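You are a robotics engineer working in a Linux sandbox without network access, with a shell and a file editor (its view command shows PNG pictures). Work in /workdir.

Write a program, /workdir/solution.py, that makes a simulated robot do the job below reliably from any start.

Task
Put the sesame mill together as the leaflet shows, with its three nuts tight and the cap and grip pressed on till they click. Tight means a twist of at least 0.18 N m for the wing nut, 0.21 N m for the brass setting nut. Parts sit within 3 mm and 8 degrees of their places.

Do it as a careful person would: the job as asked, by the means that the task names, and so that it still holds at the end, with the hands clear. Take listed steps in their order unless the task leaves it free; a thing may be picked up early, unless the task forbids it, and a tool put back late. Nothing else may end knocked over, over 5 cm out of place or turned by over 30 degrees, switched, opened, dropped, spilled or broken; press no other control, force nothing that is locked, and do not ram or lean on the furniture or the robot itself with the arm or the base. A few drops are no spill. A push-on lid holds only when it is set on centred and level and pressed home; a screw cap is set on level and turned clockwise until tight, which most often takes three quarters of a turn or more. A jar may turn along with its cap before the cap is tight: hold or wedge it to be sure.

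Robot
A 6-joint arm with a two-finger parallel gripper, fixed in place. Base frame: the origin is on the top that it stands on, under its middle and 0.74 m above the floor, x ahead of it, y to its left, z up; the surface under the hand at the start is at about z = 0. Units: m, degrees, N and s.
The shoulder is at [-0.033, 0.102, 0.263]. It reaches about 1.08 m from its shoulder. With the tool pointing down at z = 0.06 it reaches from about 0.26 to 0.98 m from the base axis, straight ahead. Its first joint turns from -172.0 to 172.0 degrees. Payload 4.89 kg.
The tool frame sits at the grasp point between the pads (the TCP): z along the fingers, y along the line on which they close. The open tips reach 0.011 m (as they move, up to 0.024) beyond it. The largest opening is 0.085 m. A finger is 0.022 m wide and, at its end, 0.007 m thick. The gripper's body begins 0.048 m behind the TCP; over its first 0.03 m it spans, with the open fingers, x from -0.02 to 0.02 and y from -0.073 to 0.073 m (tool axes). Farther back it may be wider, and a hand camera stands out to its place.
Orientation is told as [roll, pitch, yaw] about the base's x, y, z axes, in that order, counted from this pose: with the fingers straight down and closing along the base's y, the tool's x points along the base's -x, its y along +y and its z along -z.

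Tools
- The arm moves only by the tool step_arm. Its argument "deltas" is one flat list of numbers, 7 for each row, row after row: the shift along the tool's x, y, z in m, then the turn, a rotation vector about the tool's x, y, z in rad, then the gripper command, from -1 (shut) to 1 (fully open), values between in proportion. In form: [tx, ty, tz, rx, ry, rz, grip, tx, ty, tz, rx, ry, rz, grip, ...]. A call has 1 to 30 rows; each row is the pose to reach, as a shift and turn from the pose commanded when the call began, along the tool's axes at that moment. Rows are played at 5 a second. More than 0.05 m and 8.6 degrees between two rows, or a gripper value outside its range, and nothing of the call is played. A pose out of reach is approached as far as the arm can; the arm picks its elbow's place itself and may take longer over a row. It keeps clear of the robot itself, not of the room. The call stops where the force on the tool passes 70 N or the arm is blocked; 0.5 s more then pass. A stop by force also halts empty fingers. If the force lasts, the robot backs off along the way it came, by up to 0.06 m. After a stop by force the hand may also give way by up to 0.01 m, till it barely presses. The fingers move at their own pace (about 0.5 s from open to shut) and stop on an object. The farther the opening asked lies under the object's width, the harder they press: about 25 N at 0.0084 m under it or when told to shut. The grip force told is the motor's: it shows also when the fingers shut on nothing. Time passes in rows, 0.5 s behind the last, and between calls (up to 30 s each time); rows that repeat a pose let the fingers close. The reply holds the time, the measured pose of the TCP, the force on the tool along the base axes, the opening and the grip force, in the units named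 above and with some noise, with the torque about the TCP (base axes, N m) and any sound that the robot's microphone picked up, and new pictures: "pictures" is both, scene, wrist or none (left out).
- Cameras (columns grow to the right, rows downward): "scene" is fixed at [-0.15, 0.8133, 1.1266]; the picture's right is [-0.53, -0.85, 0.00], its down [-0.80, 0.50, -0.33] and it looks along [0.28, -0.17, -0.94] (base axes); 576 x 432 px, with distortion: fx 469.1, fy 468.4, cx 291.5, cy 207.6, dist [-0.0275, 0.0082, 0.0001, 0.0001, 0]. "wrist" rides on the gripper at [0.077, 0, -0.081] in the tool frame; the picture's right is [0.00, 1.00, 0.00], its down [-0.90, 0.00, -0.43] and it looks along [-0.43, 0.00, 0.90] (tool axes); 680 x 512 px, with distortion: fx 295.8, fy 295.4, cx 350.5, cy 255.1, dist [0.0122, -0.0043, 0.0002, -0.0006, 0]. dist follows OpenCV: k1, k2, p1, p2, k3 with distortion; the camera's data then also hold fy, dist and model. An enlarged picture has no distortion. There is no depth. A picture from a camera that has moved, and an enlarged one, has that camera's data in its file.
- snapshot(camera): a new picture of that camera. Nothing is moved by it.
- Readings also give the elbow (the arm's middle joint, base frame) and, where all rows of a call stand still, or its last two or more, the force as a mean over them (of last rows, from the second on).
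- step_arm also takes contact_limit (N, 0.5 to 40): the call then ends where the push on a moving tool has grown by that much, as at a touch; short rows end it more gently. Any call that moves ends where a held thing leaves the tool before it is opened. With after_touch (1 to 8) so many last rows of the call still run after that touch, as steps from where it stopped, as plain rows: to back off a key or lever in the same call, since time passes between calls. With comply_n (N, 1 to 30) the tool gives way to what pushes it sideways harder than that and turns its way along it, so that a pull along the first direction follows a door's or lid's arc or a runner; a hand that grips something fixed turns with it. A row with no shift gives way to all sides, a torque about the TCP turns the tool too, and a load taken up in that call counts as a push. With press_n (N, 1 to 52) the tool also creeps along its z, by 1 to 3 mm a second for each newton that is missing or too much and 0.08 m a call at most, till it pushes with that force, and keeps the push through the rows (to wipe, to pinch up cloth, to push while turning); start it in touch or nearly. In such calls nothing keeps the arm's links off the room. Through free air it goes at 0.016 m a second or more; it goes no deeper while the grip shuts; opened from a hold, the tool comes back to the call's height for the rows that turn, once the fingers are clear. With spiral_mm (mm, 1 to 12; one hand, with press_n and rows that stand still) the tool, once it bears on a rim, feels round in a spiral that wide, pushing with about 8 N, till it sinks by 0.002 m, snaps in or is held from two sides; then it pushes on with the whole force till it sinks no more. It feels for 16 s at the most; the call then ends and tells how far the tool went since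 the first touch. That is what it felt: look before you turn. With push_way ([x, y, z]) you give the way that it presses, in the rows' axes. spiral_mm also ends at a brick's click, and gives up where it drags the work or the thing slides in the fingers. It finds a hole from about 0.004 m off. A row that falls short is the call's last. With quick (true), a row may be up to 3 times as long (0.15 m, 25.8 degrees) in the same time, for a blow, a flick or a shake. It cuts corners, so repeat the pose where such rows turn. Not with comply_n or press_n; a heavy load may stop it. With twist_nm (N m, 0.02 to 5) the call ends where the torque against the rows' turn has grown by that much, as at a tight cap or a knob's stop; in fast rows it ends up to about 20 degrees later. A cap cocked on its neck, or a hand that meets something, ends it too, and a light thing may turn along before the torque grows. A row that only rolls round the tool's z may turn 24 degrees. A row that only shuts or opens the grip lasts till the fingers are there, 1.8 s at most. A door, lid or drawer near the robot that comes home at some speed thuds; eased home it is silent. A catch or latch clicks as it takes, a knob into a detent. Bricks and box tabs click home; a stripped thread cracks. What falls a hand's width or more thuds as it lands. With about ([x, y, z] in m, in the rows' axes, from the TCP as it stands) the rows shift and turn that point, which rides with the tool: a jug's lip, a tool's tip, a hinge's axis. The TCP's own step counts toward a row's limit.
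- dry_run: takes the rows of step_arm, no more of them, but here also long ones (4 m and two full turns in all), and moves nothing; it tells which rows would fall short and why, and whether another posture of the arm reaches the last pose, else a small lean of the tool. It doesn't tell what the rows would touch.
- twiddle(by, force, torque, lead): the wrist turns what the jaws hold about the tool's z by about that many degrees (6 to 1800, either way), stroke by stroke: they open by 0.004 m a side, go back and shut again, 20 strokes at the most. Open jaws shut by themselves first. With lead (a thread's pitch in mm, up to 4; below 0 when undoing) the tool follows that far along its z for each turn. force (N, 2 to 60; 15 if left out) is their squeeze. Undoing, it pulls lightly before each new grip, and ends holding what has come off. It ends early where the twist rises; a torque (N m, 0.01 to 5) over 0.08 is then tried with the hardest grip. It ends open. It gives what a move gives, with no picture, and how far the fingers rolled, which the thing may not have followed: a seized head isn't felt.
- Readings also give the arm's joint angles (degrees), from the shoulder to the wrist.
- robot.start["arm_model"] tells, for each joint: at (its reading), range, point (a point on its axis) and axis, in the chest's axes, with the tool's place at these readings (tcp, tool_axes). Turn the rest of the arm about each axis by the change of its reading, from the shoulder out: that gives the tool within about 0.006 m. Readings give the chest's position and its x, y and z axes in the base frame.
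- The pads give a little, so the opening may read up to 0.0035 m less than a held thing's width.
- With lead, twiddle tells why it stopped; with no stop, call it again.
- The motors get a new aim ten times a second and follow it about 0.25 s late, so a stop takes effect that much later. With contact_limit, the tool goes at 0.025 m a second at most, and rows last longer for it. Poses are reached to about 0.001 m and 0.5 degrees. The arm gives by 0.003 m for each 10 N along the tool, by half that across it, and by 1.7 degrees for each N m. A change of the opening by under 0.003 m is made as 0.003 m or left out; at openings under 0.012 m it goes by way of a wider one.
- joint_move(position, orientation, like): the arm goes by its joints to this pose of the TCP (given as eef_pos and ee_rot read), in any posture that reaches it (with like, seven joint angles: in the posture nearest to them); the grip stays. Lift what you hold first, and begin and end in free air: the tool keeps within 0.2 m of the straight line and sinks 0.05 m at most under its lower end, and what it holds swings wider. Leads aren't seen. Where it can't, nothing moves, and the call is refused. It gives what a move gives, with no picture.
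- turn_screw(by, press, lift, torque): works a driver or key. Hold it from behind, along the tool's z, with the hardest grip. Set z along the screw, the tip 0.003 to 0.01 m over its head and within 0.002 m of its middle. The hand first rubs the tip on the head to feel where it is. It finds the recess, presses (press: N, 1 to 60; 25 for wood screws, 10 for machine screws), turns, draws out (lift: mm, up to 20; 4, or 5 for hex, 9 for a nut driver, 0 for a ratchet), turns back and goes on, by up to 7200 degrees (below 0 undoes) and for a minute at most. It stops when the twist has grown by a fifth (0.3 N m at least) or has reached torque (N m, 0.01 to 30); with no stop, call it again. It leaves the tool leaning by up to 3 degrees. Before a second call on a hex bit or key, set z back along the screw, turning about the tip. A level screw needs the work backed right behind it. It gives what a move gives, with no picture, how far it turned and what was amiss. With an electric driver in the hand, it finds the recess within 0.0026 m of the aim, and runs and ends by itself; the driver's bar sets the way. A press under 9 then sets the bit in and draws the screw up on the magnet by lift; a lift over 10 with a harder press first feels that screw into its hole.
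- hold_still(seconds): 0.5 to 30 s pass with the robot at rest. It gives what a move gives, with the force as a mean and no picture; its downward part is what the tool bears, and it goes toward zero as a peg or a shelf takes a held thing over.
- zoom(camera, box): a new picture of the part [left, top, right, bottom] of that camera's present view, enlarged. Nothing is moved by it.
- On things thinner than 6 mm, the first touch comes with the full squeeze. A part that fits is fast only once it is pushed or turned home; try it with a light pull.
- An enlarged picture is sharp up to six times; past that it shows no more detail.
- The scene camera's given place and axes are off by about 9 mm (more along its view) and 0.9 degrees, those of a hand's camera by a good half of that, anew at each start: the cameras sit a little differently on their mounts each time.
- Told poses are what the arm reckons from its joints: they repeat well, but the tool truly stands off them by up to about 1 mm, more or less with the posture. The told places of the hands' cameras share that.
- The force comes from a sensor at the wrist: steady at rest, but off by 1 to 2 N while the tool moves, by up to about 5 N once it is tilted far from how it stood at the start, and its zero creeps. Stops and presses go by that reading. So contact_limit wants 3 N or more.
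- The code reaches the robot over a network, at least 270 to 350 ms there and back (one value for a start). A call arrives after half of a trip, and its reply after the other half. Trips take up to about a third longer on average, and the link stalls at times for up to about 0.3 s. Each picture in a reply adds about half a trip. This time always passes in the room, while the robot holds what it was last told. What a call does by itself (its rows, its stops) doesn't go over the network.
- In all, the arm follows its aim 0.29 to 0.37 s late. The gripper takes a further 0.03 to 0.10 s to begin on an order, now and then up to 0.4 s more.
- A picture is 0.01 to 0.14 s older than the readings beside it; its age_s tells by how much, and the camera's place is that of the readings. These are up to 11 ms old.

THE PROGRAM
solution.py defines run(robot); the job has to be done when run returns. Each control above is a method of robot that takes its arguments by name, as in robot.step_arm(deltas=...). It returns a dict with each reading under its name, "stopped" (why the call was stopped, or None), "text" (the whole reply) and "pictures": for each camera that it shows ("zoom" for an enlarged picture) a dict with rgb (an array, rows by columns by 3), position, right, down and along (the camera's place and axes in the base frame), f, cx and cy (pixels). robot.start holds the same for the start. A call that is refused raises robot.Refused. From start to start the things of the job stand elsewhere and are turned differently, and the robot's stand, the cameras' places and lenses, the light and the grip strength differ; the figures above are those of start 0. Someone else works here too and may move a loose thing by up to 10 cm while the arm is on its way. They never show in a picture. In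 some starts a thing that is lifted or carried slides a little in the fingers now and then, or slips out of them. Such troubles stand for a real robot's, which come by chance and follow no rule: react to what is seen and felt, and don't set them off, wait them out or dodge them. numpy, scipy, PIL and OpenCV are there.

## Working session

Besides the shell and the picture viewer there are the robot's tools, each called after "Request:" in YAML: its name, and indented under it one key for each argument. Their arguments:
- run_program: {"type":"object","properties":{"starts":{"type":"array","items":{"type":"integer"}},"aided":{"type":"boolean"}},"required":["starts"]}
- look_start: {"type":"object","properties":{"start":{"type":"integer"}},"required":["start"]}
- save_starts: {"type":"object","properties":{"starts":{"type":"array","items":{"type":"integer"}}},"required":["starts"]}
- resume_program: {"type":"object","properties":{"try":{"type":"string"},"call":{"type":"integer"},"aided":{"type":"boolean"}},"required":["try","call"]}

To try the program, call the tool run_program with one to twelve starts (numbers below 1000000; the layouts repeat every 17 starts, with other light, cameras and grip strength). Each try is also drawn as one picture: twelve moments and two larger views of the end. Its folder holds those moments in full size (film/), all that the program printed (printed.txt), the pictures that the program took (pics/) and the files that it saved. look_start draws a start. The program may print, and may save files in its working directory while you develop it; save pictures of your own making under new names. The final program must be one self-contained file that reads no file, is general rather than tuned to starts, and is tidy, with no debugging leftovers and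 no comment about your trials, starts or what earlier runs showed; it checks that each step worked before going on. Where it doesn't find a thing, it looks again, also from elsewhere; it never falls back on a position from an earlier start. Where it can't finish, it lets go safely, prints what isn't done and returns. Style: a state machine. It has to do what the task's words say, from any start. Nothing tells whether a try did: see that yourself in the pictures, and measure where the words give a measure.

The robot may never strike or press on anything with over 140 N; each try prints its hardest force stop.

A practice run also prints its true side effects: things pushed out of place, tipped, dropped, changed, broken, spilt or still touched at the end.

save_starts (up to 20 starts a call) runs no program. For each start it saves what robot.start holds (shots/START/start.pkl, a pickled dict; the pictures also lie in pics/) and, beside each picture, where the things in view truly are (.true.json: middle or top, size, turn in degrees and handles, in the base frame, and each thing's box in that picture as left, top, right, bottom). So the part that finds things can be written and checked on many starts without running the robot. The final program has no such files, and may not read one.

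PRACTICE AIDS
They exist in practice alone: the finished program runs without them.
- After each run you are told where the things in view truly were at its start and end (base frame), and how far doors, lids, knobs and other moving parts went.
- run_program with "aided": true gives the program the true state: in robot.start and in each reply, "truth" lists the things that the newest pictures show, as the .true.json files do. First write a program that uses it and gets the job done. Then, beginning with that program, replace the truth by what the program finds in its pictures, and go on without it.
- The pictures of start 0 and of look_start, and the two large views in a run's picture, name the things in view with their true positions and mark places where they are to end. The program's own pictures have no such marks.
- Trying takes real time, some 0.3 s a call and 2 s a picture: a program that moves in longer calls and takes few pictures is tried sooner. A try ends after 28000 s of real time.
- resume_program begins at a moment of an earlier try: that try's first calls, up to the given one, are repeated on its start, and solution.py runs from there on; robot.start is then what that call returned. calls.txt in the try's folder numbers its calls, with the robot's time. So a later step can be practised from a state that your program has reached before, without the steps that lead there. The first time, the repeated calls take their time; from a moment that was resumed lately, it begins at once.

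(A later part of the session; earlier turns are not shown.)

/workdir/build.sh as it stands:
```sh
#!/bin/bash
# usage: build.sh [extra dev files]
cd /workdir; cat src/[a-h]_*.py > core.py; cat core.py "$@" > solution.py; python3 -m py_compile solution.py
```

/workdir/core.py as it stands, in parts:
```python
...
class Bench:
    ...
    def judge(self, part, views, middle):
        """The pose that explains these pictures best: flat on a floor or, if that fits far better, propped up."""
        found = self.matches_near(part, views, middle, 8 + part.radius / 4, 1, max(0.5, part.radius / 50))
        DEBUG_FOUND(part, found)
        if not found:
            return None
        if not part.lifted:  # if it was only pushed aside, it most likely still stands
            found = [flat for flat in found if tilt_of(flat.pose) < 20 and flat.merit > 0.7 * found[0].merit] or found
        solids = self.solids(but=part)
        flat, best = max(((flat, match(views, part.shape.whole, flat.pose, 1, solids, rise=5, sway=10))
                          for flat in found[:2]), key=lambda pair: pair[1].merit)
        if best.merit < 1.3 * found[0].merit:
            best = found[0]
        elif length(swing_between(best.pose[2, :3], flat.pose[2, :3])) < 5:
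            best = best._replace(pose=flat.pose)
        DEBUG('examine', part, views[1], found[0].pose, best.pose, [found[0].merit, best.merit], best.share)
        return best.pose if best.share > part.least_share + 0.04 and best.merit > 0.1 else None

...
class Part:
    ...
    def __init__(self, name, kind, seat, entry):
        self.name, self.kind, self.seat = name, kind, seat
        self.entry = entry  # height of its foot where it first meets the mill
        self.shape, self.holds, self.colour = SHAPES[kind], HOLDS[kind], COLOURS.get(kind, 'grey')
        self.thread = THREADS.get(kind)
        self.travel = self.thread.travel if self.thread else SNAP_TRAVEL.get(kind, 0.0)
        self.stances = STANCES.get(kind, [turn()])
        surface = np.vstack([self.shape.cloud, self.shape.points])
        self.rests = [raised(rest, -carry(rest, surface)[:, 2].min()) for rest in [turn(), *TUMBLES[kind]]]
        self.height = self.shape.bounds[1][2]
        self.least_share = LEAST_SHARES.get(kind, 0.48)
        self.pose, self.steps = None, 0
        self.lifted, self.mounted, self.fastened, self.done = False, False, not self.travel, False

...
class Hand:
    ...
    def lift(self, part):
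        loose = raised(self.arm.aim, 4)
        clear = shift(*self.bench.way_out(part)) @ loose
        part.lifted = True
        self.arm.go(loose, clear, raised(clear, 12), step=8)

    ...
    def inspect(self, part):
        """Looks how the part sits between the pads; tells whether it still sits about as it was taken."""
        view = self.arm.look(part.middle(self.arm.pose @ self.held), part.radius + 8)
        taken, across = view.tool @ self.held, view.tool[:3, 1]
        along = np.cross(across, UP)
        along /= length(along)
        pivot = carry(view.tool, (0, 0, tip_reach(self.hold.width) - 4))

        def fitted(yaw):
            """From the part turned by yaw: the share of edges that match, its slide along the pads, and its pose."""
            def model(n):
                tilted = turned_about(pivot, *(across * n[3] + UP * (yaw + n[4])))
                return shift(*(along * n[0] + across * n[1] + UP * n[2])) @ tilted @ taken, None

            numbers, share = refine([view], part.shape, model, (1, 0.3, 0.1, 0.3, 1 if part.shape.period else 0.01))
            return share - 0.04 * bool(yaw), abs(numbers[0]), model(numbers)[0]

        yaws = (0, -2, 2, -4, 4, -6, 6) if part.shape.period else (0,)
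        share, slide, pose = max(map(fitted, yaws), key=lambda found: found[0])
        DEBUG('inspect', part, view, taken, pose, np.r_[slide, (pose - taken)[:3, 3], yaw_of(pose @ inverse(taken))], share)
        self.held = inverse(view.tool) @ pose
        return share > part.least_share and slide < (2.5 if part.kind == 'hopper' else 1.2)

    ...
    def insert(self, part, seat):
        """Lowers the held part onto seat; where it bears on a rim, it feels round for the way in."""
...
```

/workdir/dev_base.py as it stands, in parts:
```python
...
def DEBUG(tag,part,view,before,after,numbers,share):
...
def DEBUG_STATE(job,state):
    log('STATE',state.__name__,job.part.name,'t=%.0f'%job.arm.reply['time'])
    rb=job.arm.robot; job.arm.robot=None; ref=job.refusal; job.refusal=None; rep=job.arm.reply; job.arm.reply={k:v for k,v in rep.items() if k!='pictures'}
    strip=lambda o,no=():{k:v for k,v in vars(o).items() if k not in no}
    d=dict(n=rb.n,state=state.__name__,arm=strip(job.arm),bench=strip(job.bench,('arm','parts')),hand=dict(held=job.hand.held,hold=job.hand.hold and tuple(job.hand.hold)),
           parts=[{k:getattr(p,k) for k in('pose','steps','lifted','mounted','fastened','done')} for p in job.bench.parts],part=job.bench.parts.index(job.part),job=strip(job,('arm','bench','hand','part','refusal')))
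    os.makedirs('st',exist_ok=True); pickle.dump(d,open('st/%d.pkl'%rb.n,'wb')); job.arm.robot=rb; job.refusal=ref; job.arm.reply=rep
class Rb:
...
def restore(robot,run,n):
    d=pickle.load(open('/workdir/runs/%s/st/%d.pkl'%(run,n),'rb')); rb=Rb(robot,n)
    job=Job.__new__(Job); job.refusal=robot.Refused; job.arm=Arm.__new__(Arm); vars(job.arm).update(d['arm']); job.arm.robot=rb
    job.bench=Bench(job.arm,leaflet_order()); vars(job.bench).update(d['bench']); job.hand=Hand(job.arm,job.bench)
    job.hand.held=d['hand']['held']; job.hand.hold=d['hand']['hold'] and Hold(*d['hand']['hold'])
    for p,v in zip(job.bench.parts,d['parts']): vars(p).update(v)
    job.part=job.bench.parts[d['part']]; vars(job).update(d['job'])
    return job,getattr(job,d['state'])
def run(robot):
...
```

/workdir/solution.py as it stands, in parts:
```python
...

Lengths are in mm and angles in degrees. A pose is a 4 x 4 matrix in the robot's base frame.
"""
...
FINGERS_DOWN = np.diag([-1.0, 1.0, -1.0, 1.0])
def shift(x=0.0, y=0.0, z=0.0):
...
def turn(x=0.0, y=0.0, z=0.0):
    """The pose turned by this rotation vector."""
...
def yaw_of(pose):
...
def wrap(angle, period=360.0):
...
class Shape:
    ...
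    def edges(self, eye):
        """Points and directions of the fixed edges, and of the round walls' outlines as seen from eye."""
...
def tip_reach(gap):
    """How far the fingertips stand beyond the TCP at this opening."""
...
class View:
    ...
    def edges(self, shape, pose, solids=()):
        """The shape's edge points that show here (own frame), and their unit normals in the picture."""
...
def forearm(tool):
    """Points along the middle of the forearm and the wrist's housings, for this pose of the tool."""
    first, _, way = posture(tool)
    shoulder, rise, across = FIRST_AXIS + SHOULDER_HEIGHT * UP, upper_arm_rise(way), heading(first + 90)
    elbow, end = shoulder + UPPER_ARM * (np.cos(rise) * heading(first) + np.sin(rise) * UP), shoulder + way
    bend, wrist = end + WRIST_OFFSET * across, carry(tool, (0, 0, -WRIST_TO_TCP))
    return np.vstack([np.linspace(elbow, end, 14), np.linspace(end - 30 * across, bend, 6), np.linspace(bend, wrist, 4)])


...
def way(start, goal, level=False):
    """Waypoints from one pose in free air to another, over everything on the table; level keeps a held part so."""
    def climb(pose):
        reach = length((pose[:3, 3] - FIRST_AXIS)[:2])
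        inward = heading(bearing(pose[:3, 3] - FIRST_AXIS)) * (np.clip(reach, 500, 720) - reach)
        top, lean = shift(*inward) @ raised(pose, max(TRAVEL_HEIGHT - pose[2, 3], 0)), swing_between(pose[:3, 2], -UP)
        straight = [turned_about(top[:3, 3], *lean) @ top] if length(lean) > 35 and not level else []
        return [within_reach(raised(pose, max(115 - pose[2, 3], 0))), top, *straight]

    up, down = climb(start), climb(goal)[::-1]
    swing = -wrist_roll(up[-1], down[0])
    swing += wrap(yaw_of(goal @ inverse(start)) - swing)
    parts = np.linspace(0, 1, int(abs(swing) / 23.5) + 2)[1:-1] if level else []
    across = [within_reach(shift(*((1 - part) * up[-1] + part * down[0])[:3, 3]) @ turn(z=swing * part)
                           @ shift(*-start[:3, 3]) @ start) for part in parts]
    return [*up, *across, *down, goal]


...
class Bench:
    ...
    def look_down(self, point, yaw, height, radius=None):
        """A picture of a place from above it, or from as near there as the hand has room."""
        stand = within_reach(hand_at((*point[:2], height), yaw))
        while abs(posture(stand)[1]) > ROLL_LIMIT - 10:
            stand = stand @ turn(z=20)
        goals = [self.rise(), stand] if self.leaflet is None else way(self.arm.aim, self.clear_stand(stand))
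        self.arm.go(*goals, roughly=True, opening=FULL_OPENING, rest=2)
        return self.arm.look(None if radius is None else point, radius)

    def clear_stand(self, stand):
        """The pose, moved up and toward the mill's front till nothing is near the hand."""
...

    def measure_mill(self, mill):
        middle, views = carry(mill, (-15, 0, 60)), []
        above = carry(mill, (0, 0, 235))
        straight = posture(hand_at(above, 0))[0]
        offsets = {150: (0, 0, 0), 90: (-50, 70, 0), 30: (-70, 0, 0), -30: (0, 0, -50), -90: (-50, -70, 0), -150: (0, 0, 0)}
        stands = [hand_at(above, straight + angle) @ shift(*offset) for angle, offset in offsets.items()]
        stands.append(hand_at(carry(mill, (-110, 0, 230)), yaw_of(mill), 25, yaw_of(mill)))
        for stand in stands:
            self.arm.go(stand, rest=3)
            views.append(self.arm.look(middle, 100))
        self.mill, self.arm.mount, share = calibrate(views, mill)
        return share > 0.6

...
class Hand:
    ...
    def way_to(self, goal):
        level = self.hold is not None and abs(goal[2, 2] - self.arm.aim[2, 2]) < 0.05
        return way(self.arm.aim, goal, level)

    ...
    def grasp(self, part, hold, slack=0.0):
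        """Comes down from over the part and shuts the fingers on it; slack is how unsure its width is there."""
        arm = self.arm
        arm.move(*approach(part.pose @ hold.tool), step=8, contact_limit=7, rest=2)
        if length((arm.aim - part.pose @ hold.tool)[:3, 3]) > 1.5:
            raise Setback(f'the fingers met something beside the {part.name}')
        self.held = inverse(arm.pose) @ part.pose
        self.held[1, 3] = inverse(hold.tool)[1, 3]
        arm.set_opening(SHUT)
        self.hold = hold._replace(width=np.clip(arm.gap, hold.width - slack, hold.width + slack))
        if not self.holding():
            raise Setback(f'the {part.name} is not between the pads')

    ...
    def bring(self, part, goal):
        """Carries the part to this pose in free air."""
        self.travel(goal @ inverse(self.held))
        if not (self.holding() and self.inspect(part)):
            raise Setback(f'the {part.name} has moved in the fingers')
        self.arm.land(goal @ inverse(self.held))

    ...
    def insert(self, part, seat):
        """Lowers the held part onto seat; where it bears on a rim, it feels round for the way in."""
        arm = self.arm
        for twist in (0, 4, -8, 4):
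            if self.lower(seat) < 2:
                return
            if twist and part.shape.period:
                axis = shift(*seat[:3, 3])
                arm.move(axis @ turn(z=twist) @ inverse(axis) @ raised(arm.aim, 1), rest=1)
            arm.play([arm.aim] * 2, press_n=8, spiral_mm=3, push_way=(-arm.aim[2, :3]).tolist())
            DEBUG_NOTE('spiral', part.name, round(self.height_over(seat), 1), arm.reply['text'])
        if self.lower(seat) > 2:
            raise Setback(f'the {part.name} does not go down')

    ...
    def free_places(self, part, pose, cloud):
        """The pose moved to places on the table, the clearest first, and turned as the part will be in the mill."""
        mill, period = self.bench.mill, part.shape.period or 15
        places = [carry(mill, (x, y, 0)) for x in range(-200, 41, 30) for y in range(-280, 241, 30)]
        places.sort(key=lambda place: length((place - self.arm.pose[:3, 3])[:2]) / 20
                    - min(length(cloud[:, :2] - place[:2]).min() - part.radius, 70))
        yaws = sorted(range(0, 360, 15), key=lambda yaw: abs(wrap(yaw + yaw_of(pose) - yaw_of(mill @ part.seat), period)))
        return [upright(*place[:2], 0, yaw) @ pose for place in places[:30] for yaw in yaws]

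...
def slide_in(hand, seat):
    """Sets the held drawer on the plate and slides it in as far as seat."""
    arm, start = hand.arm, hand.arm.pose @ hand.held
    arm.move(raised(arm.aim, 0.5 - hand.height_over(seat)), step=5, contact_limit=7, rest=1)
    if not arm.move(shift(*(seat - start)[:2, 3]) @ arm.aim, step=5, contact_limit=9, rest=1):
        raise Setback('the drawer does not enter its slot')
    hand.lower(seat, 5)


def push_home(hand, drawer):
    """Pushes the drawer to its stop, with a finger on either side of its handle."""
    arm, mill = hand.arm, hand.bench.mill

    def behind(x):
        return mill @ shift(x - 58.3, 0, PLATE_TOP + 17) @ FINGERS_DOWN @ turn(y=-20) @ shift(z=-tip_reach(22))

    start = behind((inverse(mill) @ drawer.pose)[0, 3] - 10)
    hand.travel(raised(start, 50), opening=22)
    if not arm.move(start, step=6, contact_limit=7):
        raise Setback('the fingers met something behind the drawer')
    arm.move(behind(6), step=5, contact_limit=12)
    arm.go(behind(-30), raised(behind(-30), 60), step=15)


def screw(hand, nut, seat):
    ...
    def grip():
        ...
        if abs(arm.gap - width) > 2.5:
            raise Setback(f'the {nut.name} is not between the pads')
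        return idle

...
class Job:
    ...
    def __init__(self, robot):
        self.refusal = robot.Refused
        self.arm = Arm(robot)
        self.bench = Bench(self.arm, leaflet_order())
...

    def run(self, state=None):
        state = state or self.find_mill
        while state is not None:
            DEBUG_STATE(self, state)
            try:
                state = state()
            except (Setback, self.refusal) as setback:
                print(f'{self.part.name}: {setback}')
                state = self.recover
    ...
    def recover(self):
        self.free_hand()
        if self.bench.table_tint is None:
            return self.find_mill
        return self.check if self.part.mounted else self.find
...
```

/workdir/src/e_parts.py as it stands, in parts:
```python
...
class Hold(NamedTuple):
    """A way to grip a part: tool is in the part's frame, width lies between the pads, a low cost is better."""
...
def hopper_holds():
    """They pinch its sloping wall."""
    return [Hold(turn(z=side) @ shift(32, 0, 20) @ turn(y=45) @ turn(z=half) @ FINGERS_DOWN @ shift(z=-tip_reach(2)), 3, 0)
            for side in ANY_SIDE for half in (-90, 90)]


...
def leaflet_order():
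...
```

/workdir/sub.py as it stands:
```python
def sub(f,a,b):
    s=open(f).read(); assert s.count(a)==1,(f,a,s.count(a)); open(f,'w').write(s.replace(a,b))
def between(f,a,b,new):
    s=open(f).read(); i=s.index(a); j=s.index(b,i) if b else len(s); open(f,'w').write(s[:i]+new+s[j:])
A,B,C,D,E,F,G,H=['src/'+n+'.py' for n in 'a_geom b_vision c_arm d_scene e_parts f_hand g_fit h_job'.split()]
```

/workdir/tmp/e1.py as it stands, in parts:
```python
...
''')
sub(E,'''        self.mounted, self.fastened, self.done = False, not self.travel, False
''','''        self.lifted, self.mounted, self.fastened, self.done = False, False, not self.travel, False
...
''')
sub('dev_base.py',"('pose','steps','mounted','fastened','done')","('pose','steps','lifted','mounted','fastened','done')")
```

```bash
cd /workdir; cat > tmp/e3.py <<'E'
import sys; sys.path.insert(0,'/workdir')
from sub import *
sub(D,"        if not part.lifted:  # if it was only pushed aside, it most likely still stands\n","        if part.kind == 'drawer':  # its upside-down outline matches when it stands, too\n")
sub(E,"self.lifted, self.mounted, self.fastened, self.done = False, False, not self.travel, False","self.mounted, self.fastened, self.done = False, not self.travel, False")
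sub(F,"        part.lifted = True\n","")
sub('dev_base.py',"'lifted',","")
sub(F,"yaws = (0, -2, 2, -4, 4, -6, 6) if part.shape.period else (0,)","yaws = (0, -3, 3, -6, 6) if part.shape.period and not part.thread else (0,)")
sub(F,"share - 0.04 * bool(yaw)","share - 0.05 * bool(yaw)")
E
python3 tmp/e3.py && ./build.sh dev_base.py; OMP_NUM_THREADS=1 python3 t26.py 'runs/030_*'; OMP_NUM_THREADS=1 python3 t22.py 'runs/029_*' drawer | grep BAD | cut -c1-150; awk 'length>120 && !/DEBUG/ {print FILENAME": "FNR": "length}' src/*.py
```

```text
crank 12 old rms 0.24 new rms 0.24 mean 0.0 0.0
disc 12 old rms 0.34 new rms 0.34 mean -0.1 -0.1
drawer 12 old rms 0.30 new rms 0.30 mean 0.2 0.2
housing 12 old rms 1.08 new rms 0.38 mean 0.1 -0.2
   030_start34/d117_inspect_housing.pkl old 3.5 new -0.4 share 0.67 0.75 scan -3 True
runner 12 old rms 0.34 new rms 0.41 mean 0.1 0.3
   030_start5/d141_inspect_runner.pkl old -0.6 new 1.3 share 0.73 0.77 scan 1 True
wing nut 23 old rms 1.28 new rms 1.28 mean 0.3 0.3
BAD 029_17 266 drawer true tNone | t180@0 | t180:0.31/0.67@0 t0:0.17/0.50@0 t90:0.02/0.23@49 prop 0.31
BAD 029_17 317 drawer true tNone | t180@0 | t180:0.27/0.61@0 t0:0.15/0.47@0 t90:0.02/0.22@22 prop 0.27
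BAD 029_17 347 drawer true t90 | NONE | t90:0.05/0.32@15 t90:0.05/0.29@37 t180:0.03/0.25@56 prop 0.09
BAD 029_28 178 drawer true tNone | t180@0 | t180:0.25/0.57@0 t0:0.10/0.34@0 t90:0.02/0.26@32 prop 0.25
src/c_arm.py: 51: 121
src/d_scene.py: 150: 124
src/e_parts.py: 45: 123
src/f_hand.py: 190: 122
```

```bash
cd /workdir; cp -r src src_030b; cat > tmp/e4.py <<'E'
import sys,re; sys.path.insert(0,'/workdir')
from sub import *
def rx(f,a,b):
    s=open(f).read(); t=re.sub(a,b,s); assert t!=s,(f,a); open(f,'w').write(t)
sub(A,'''Lengths are in mm and angles in degrees.''','''The hand's camera finds the mill and the parts by matching their edges. A state machine (Job, at the end) then takes
one part after the other, sets it in, fastens it and looks whether it sits right; after a setback it frees the hand,
looks for the part again and goes on.

Lengths are in mm and angles in degrees.''')
rx(C,r'def way\(start','def waypoints(start')
sub(C,'"""Waypoints from one pose in free air','"""The way from one pose in free air')
sub(D,'else way(self.arm.aim, self.clear_stand(stand))','else waypoints(self.arm.aim, self.clear_stand(stand))')
sub(F,'return way(self.arm.aim, goal, level)','return waypoints(self.arm.aim, goal, level)')
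sub(C,'''    return np.vstack([np.linspace(elbow, end, 14), np.linspace(end - 30 * across, bend, 6), np.linspace(bend, wrist, 4)])
''','''    links = (elbow, end, 14), (end - 30 * across, bend, 6), (bend, wrist, 4)
    return np.vstack([np.linspace(*link) for link in links])
''')
sub(D,'''        offsets = {150: (0, 0, 0), 90: (-50, 70, 0), 30: (-70, 0, 0), -30: (0, 0, -50), -90: (-50, -70, 0), -150: (0, 0, 0)}
''','''        offsets = {150: (0, 0, 0), 90: (-50, 70, 0), 30: (-70, 0, 0),
                   -30: (0, 0, -50), -90: (-50, -70, 0), -150: (0, 0, 0)}
''')
sub(D,'''    def measure_mill(self, mill):
''','''    def measure_mill(self, mill):
        """Fixes the mill's pose and the camera's mount from several sides; tells whether the pictures agree."""
''')
sub(E,'''    return [Hold(turn(z=side) @ shift(32, 0, 20) @ turn(y=45) @ turn(z=half) @ FINGERS_DOWN @ shift(z=-tip_reach(2)), 3, 0)
            for side in ANY_SIDE for half in (-90, 90)]
''','''    wall, tips = shift(32, 0, 20) @ turn(y=45), FINGERS_DOWN @ shift(z=-tip_reach(2))
    return [Hold(turn(z=side) @ wall @ turn(z=half) @ tips, 3, 0) for side in ANY_SIDE for half in (-90, 90)]
''')
sub(F,'''        yaws = sorted(range(0, 360, 15), key=lambda yaw: abs(wrap(yaw + yaw_of(pose) - yaw_of(mill @ part.seat), period)))
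''','''        wanted = yaw_of(mill @ part.seat) - yaw_of(pose)
        yaws = sorted(range(0, 360, 15), key=lambda yaw: abs(wrap(yaw - wanted, period)))
''')
sub(F,"f'the fingers met something beside the {part.name}'","'the fingers met something beside it'")
sub(F,"f'the {part.name} is not between the pads'","'it is not between the pads'")
sub(F,"f'the {part.name} has moved in the fingers'","'it has moved in the fingers'")
sub(F,"f'the {part.name} does not go down'","'it does not go down'")
sub(G,"'the drawer does not enter its slot'","'it does not enter its slot'")
sub(G,"'the fingers met something behind the drawer'","'the fingers met something behind it'")
sub(G,"f'the {nut.name} is not between the pads'","'it is not between the pads'")
sub(H,"        if self.bench.table_tint is None:\n","        if self.bench.leaflet is None:\n")
sub(H,"        self.refusal = robot.Refused\n","        self.troubles = Setback, robot.Refused, ValueError  # the last where a picture gives nothing to fit\n")
sub(H,"            except (Setback, self.refusal) as setback:\n                print(f'{self.part.name}: {setback}')","            except self.troubles as trouble:\n                print(f'{self.part.name}: {trouble}')")
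sub(H,"        except (Setback, self.refusal) as setback:\n            print(f'The hand could not be cleared: {setback}')","        except self.troubles as trouble:\n            print(f'The hand could not be cleared: {trouble}')")
s=open('dev_base.py').read()
s=s.replace("ref=job.refusal; job.refusal=None;","ref=job.troubles; job.troubles=None;").replace("job.refusal=ref","job.troubles=ref").replace("'refusal'","'troubles'").replace("job.refusal=robot.Refused","job.troubles=(Setback,robot.Refused,ValueError)")
open('dev_base.py','w').write(s)
# module-level names that locals shadow
rx(E,r'(?<![\w.])holds\(','level_holds(')
rx(E,r'(?<![\w.])across\(','pinches(')
rx(E,r'(?<![\w.])through\(','end_pinches(')
E
python3 tmp/e4.py; grep -n "level_holds\|pinches(" src/e_parts.py | awk 'length>123' | cut -c1-170
cat > final.py <<'E'
"""builds the clean solution.py from src/"""
import re,glob,ast,sys
parts=[open(f).read().strip('\n') for f in sorted(glob.glob('src/[a-h]_*.py'))]
s='\n\n\n'.join(parts)+'\n'
s=re.sub(r'(?m)^ *DEBUG\w*\(.*\n','',s)
a="    def run(self, state=None):\n        state = state or self.find_mill\n"; assert a in s
s=s.replace(a,"    def run(self):\n        state = self.find_mill\n")
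assert 'DEBUG' not in s
t=ast.parse(s)
used={n.id for n in ast.walk(t) if isinstance(n,ast.Name) and isinstance(n.ctx,ast.Load)}|{n.attr for n in ast.walk(t) if isinstance(n,ast.Attribute) and isinstance(n.ctx,ast.Load)}
for n in ast.walk(t):
    if isinstance(n,(ast.FunctionDef,ast.ClassDef)) and n.name not in used and not n.name.startswith('__'): print('unused def',n.name)
    if isinstance(n,ast.Name) and isinstance(n.ctx,ast.Store) and n.id not in used and n.id!='_': print('unused name',n.id,n.lineno)
    if isinstance(n,ast.Attribute) and isinstance(n.ctx,ast.Store) and n.attr not in used: print('unused attr',n.attr,n.lineno)
    if isinstance(n,ast.alias) and (n.asname or n.name) not in used: print('unused import',n.name)
    if isinstance(n,ast.FunctionDef):
        loads={m.id for m in ast.walk(n) if isinstance(m,ast.Name) and isinstance(m.ctx,ast.Load)}
        for x in [a.arg for a in n.args.args]+[m.id for m in ast.walk(n) if isinstance(m,ast.Name) and isinstance(m.ctx,ast.Store)]:
            if x not in loads and x not in('_','self'): print('unused local',n.name,x)
for i,l in enumerate(s.split('\n'),1):
    if len(l)>120 or l!=l.rstrip(): print('line',i,len(l),l[:60])
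open(sys.argv[1] if len(sys.argv)>1 else 'solution.py','w').write(s); print(s.count('\n'),'lines')
E
python3 final.py tmp/clean.py
```

```text
39:    by_a_wall = [level_holds(4, 22, BY_THE_SIDES, (0, 15), (x, y), 6 + abs(x) / 10) for x in (0, -25) for y in (-24, 24)]
51:    return level_holds(width, 1.5, ANY_SIDE, leans) + level_holds(width, PLATE_TOP + 0.5, ANY_SIDE, (0, -10, 10), cost=15)
61:    'wing nut': level_holds(14, 2, BY_THE_SIDES, (0, 15, -15, 26)) + level_holds(34, 10, BY_THE_ENDS, (0, 15, -15), cost=12),
63:    'crank': (level_holds(28, 1.5, BY_THE_SIDES, (0, 15, -15)) + level_holds(14, 1.5, BY_THE_SIDES, (0, 15, -15), (32, 0), 9)
line 1273 121     by_a_wall = [level_holds(4, 22, BY_THE_SIDES, (0, 15), (
line 1285 122     return level_holds(width, 1.5, ANY_SIDE, leans) + level_
line 1295 125     'wing nut': level_holds(14, 2, BY_THE_SIDES, (0, 15, -15
line 1297 125     'crank': (level_holds(28, 1.5, BY_THE_SIDES, (0, 15, -15
1948 lines
```

```bash
cd /workdir; sed -i 's/level_holds(/grips(/g' src/e_parts.py; python3 - <<'E'
import sys; sys.path.insert(0,'/workdir')
from sub import *
s=open(E).read().replace('grips(','clasps('); open(E,'w').write(s)
E
python3 final.py; sed -n 1,112p src/e_parts.py | grep -n "clasps\|pinches" | cut -c1-125; python3 -c "
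import solution; print(len(solution.leaflet_order()))"
```

```text
1948 lines
24:def clasps(width, floor, sides, leans=(0,), spot=(0, 0), cost=0.0):
38:    by_the_box = [clasps(52, 12, BY_THE_SIDES, (0, 15), (x, 0), abs(x) / 10) for x in (0, -15, 15, 28)]
39:    by_a_wall = [clasps(4, 22, BY_THE_SIDES, (0, 15), (x, y), 6 + abs(x) / 10) for x in (0, -25) for y in (-24, 24)]
40:    return sum(by_the_box + by_a_wall, clasps(14, 16, BY_THE_SIDES, (0, 15), (-61, 0), 8))
51:    return clasps(width, 1.5, ANY_SIDE, leans) + clasps(width, PLATE_TOP + 0.5, ANY_SIDE, (0, -10, 10), cost=15)
57:    'disc': clasps(56, 1.3, OFF_THE_FLATS, (30, 0, -20)) + clasps(50, 1.3, BY_THE_SIDES, (0, -20), cost=4),
58:    'runner': clasps(20, 35, ANY_SIDE, (0, 20, -20)),
59:    'housing': clasps(44, 32.5, ANY_SIDE, (30, 0, -20)),
61:    'wing nut': clasps(14, 2, BY_THE_SIDES, (0, 15, -15, 26)) + clasps(34, 10, BY_THE_ENDS, (0, 15, -15), cost=12),
63:    'crank': (clasps(28, 1.5, BY_THE_SIDES, (0, 15, -15)) + clasps(14, 1.5, BY_THE_SIDES, (0, 15, -15), (32, 0), 9)
64:              + clasps(14, 1.5, BY_THE_SIDES, (0, 15, -15), (46, 0), 12)),
65:    'collar': clasps(22, 1.3, ANY_SIDE, (0, 15, -15, 26, -26)),
68:    'grip': clasps(27, 14, ANY_SIDE, (0, 15, -15, 26, -26))}
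71:def pinches(width, z, x=0.0, sides=range(0, 180, 30)):
76:def end_pinches(height, x, y):
81:    'drawer': (sum((pinches(52, z, x, [0]) for x in (-30, 0, 30) for z in (8, 26)), [])
82:               + end_pinches(34, 0, -20) + end_pinches(34, 0, 20)),
83:    'bush': pinches(16, 6.5), 'spacer': pinches(16, 6), 'collar': pinches(22, 4), 'cap': pinches(16, 5),
84:    'disc': pinches(50, 6, sides=[0]) + pinches(56, 6, sides=range(30, 151, 30)),
85:    'runner': pinches(20, 25) + pinches(20, 45) + pinches(56, 6),
86:    'housing': pinches(70, 20) + pinches(44, 38),
87:    'wing nut': pinches(34, 14, sides=[90]) + end_pinches(18.5, 0, 0),
88:    'hopper': pinches(51, 6),
89:    'crank': pinches(28, 6, 0, [0]) + pinches(14, 6, 32, [0]) + end_pinches(12, 0, -10) + end_pinches(12, 0, 10),
90:    'nut': pinches(32, 9),
91:    'grip': pinches(27, 26) + pinches(21, 7)}
15
```

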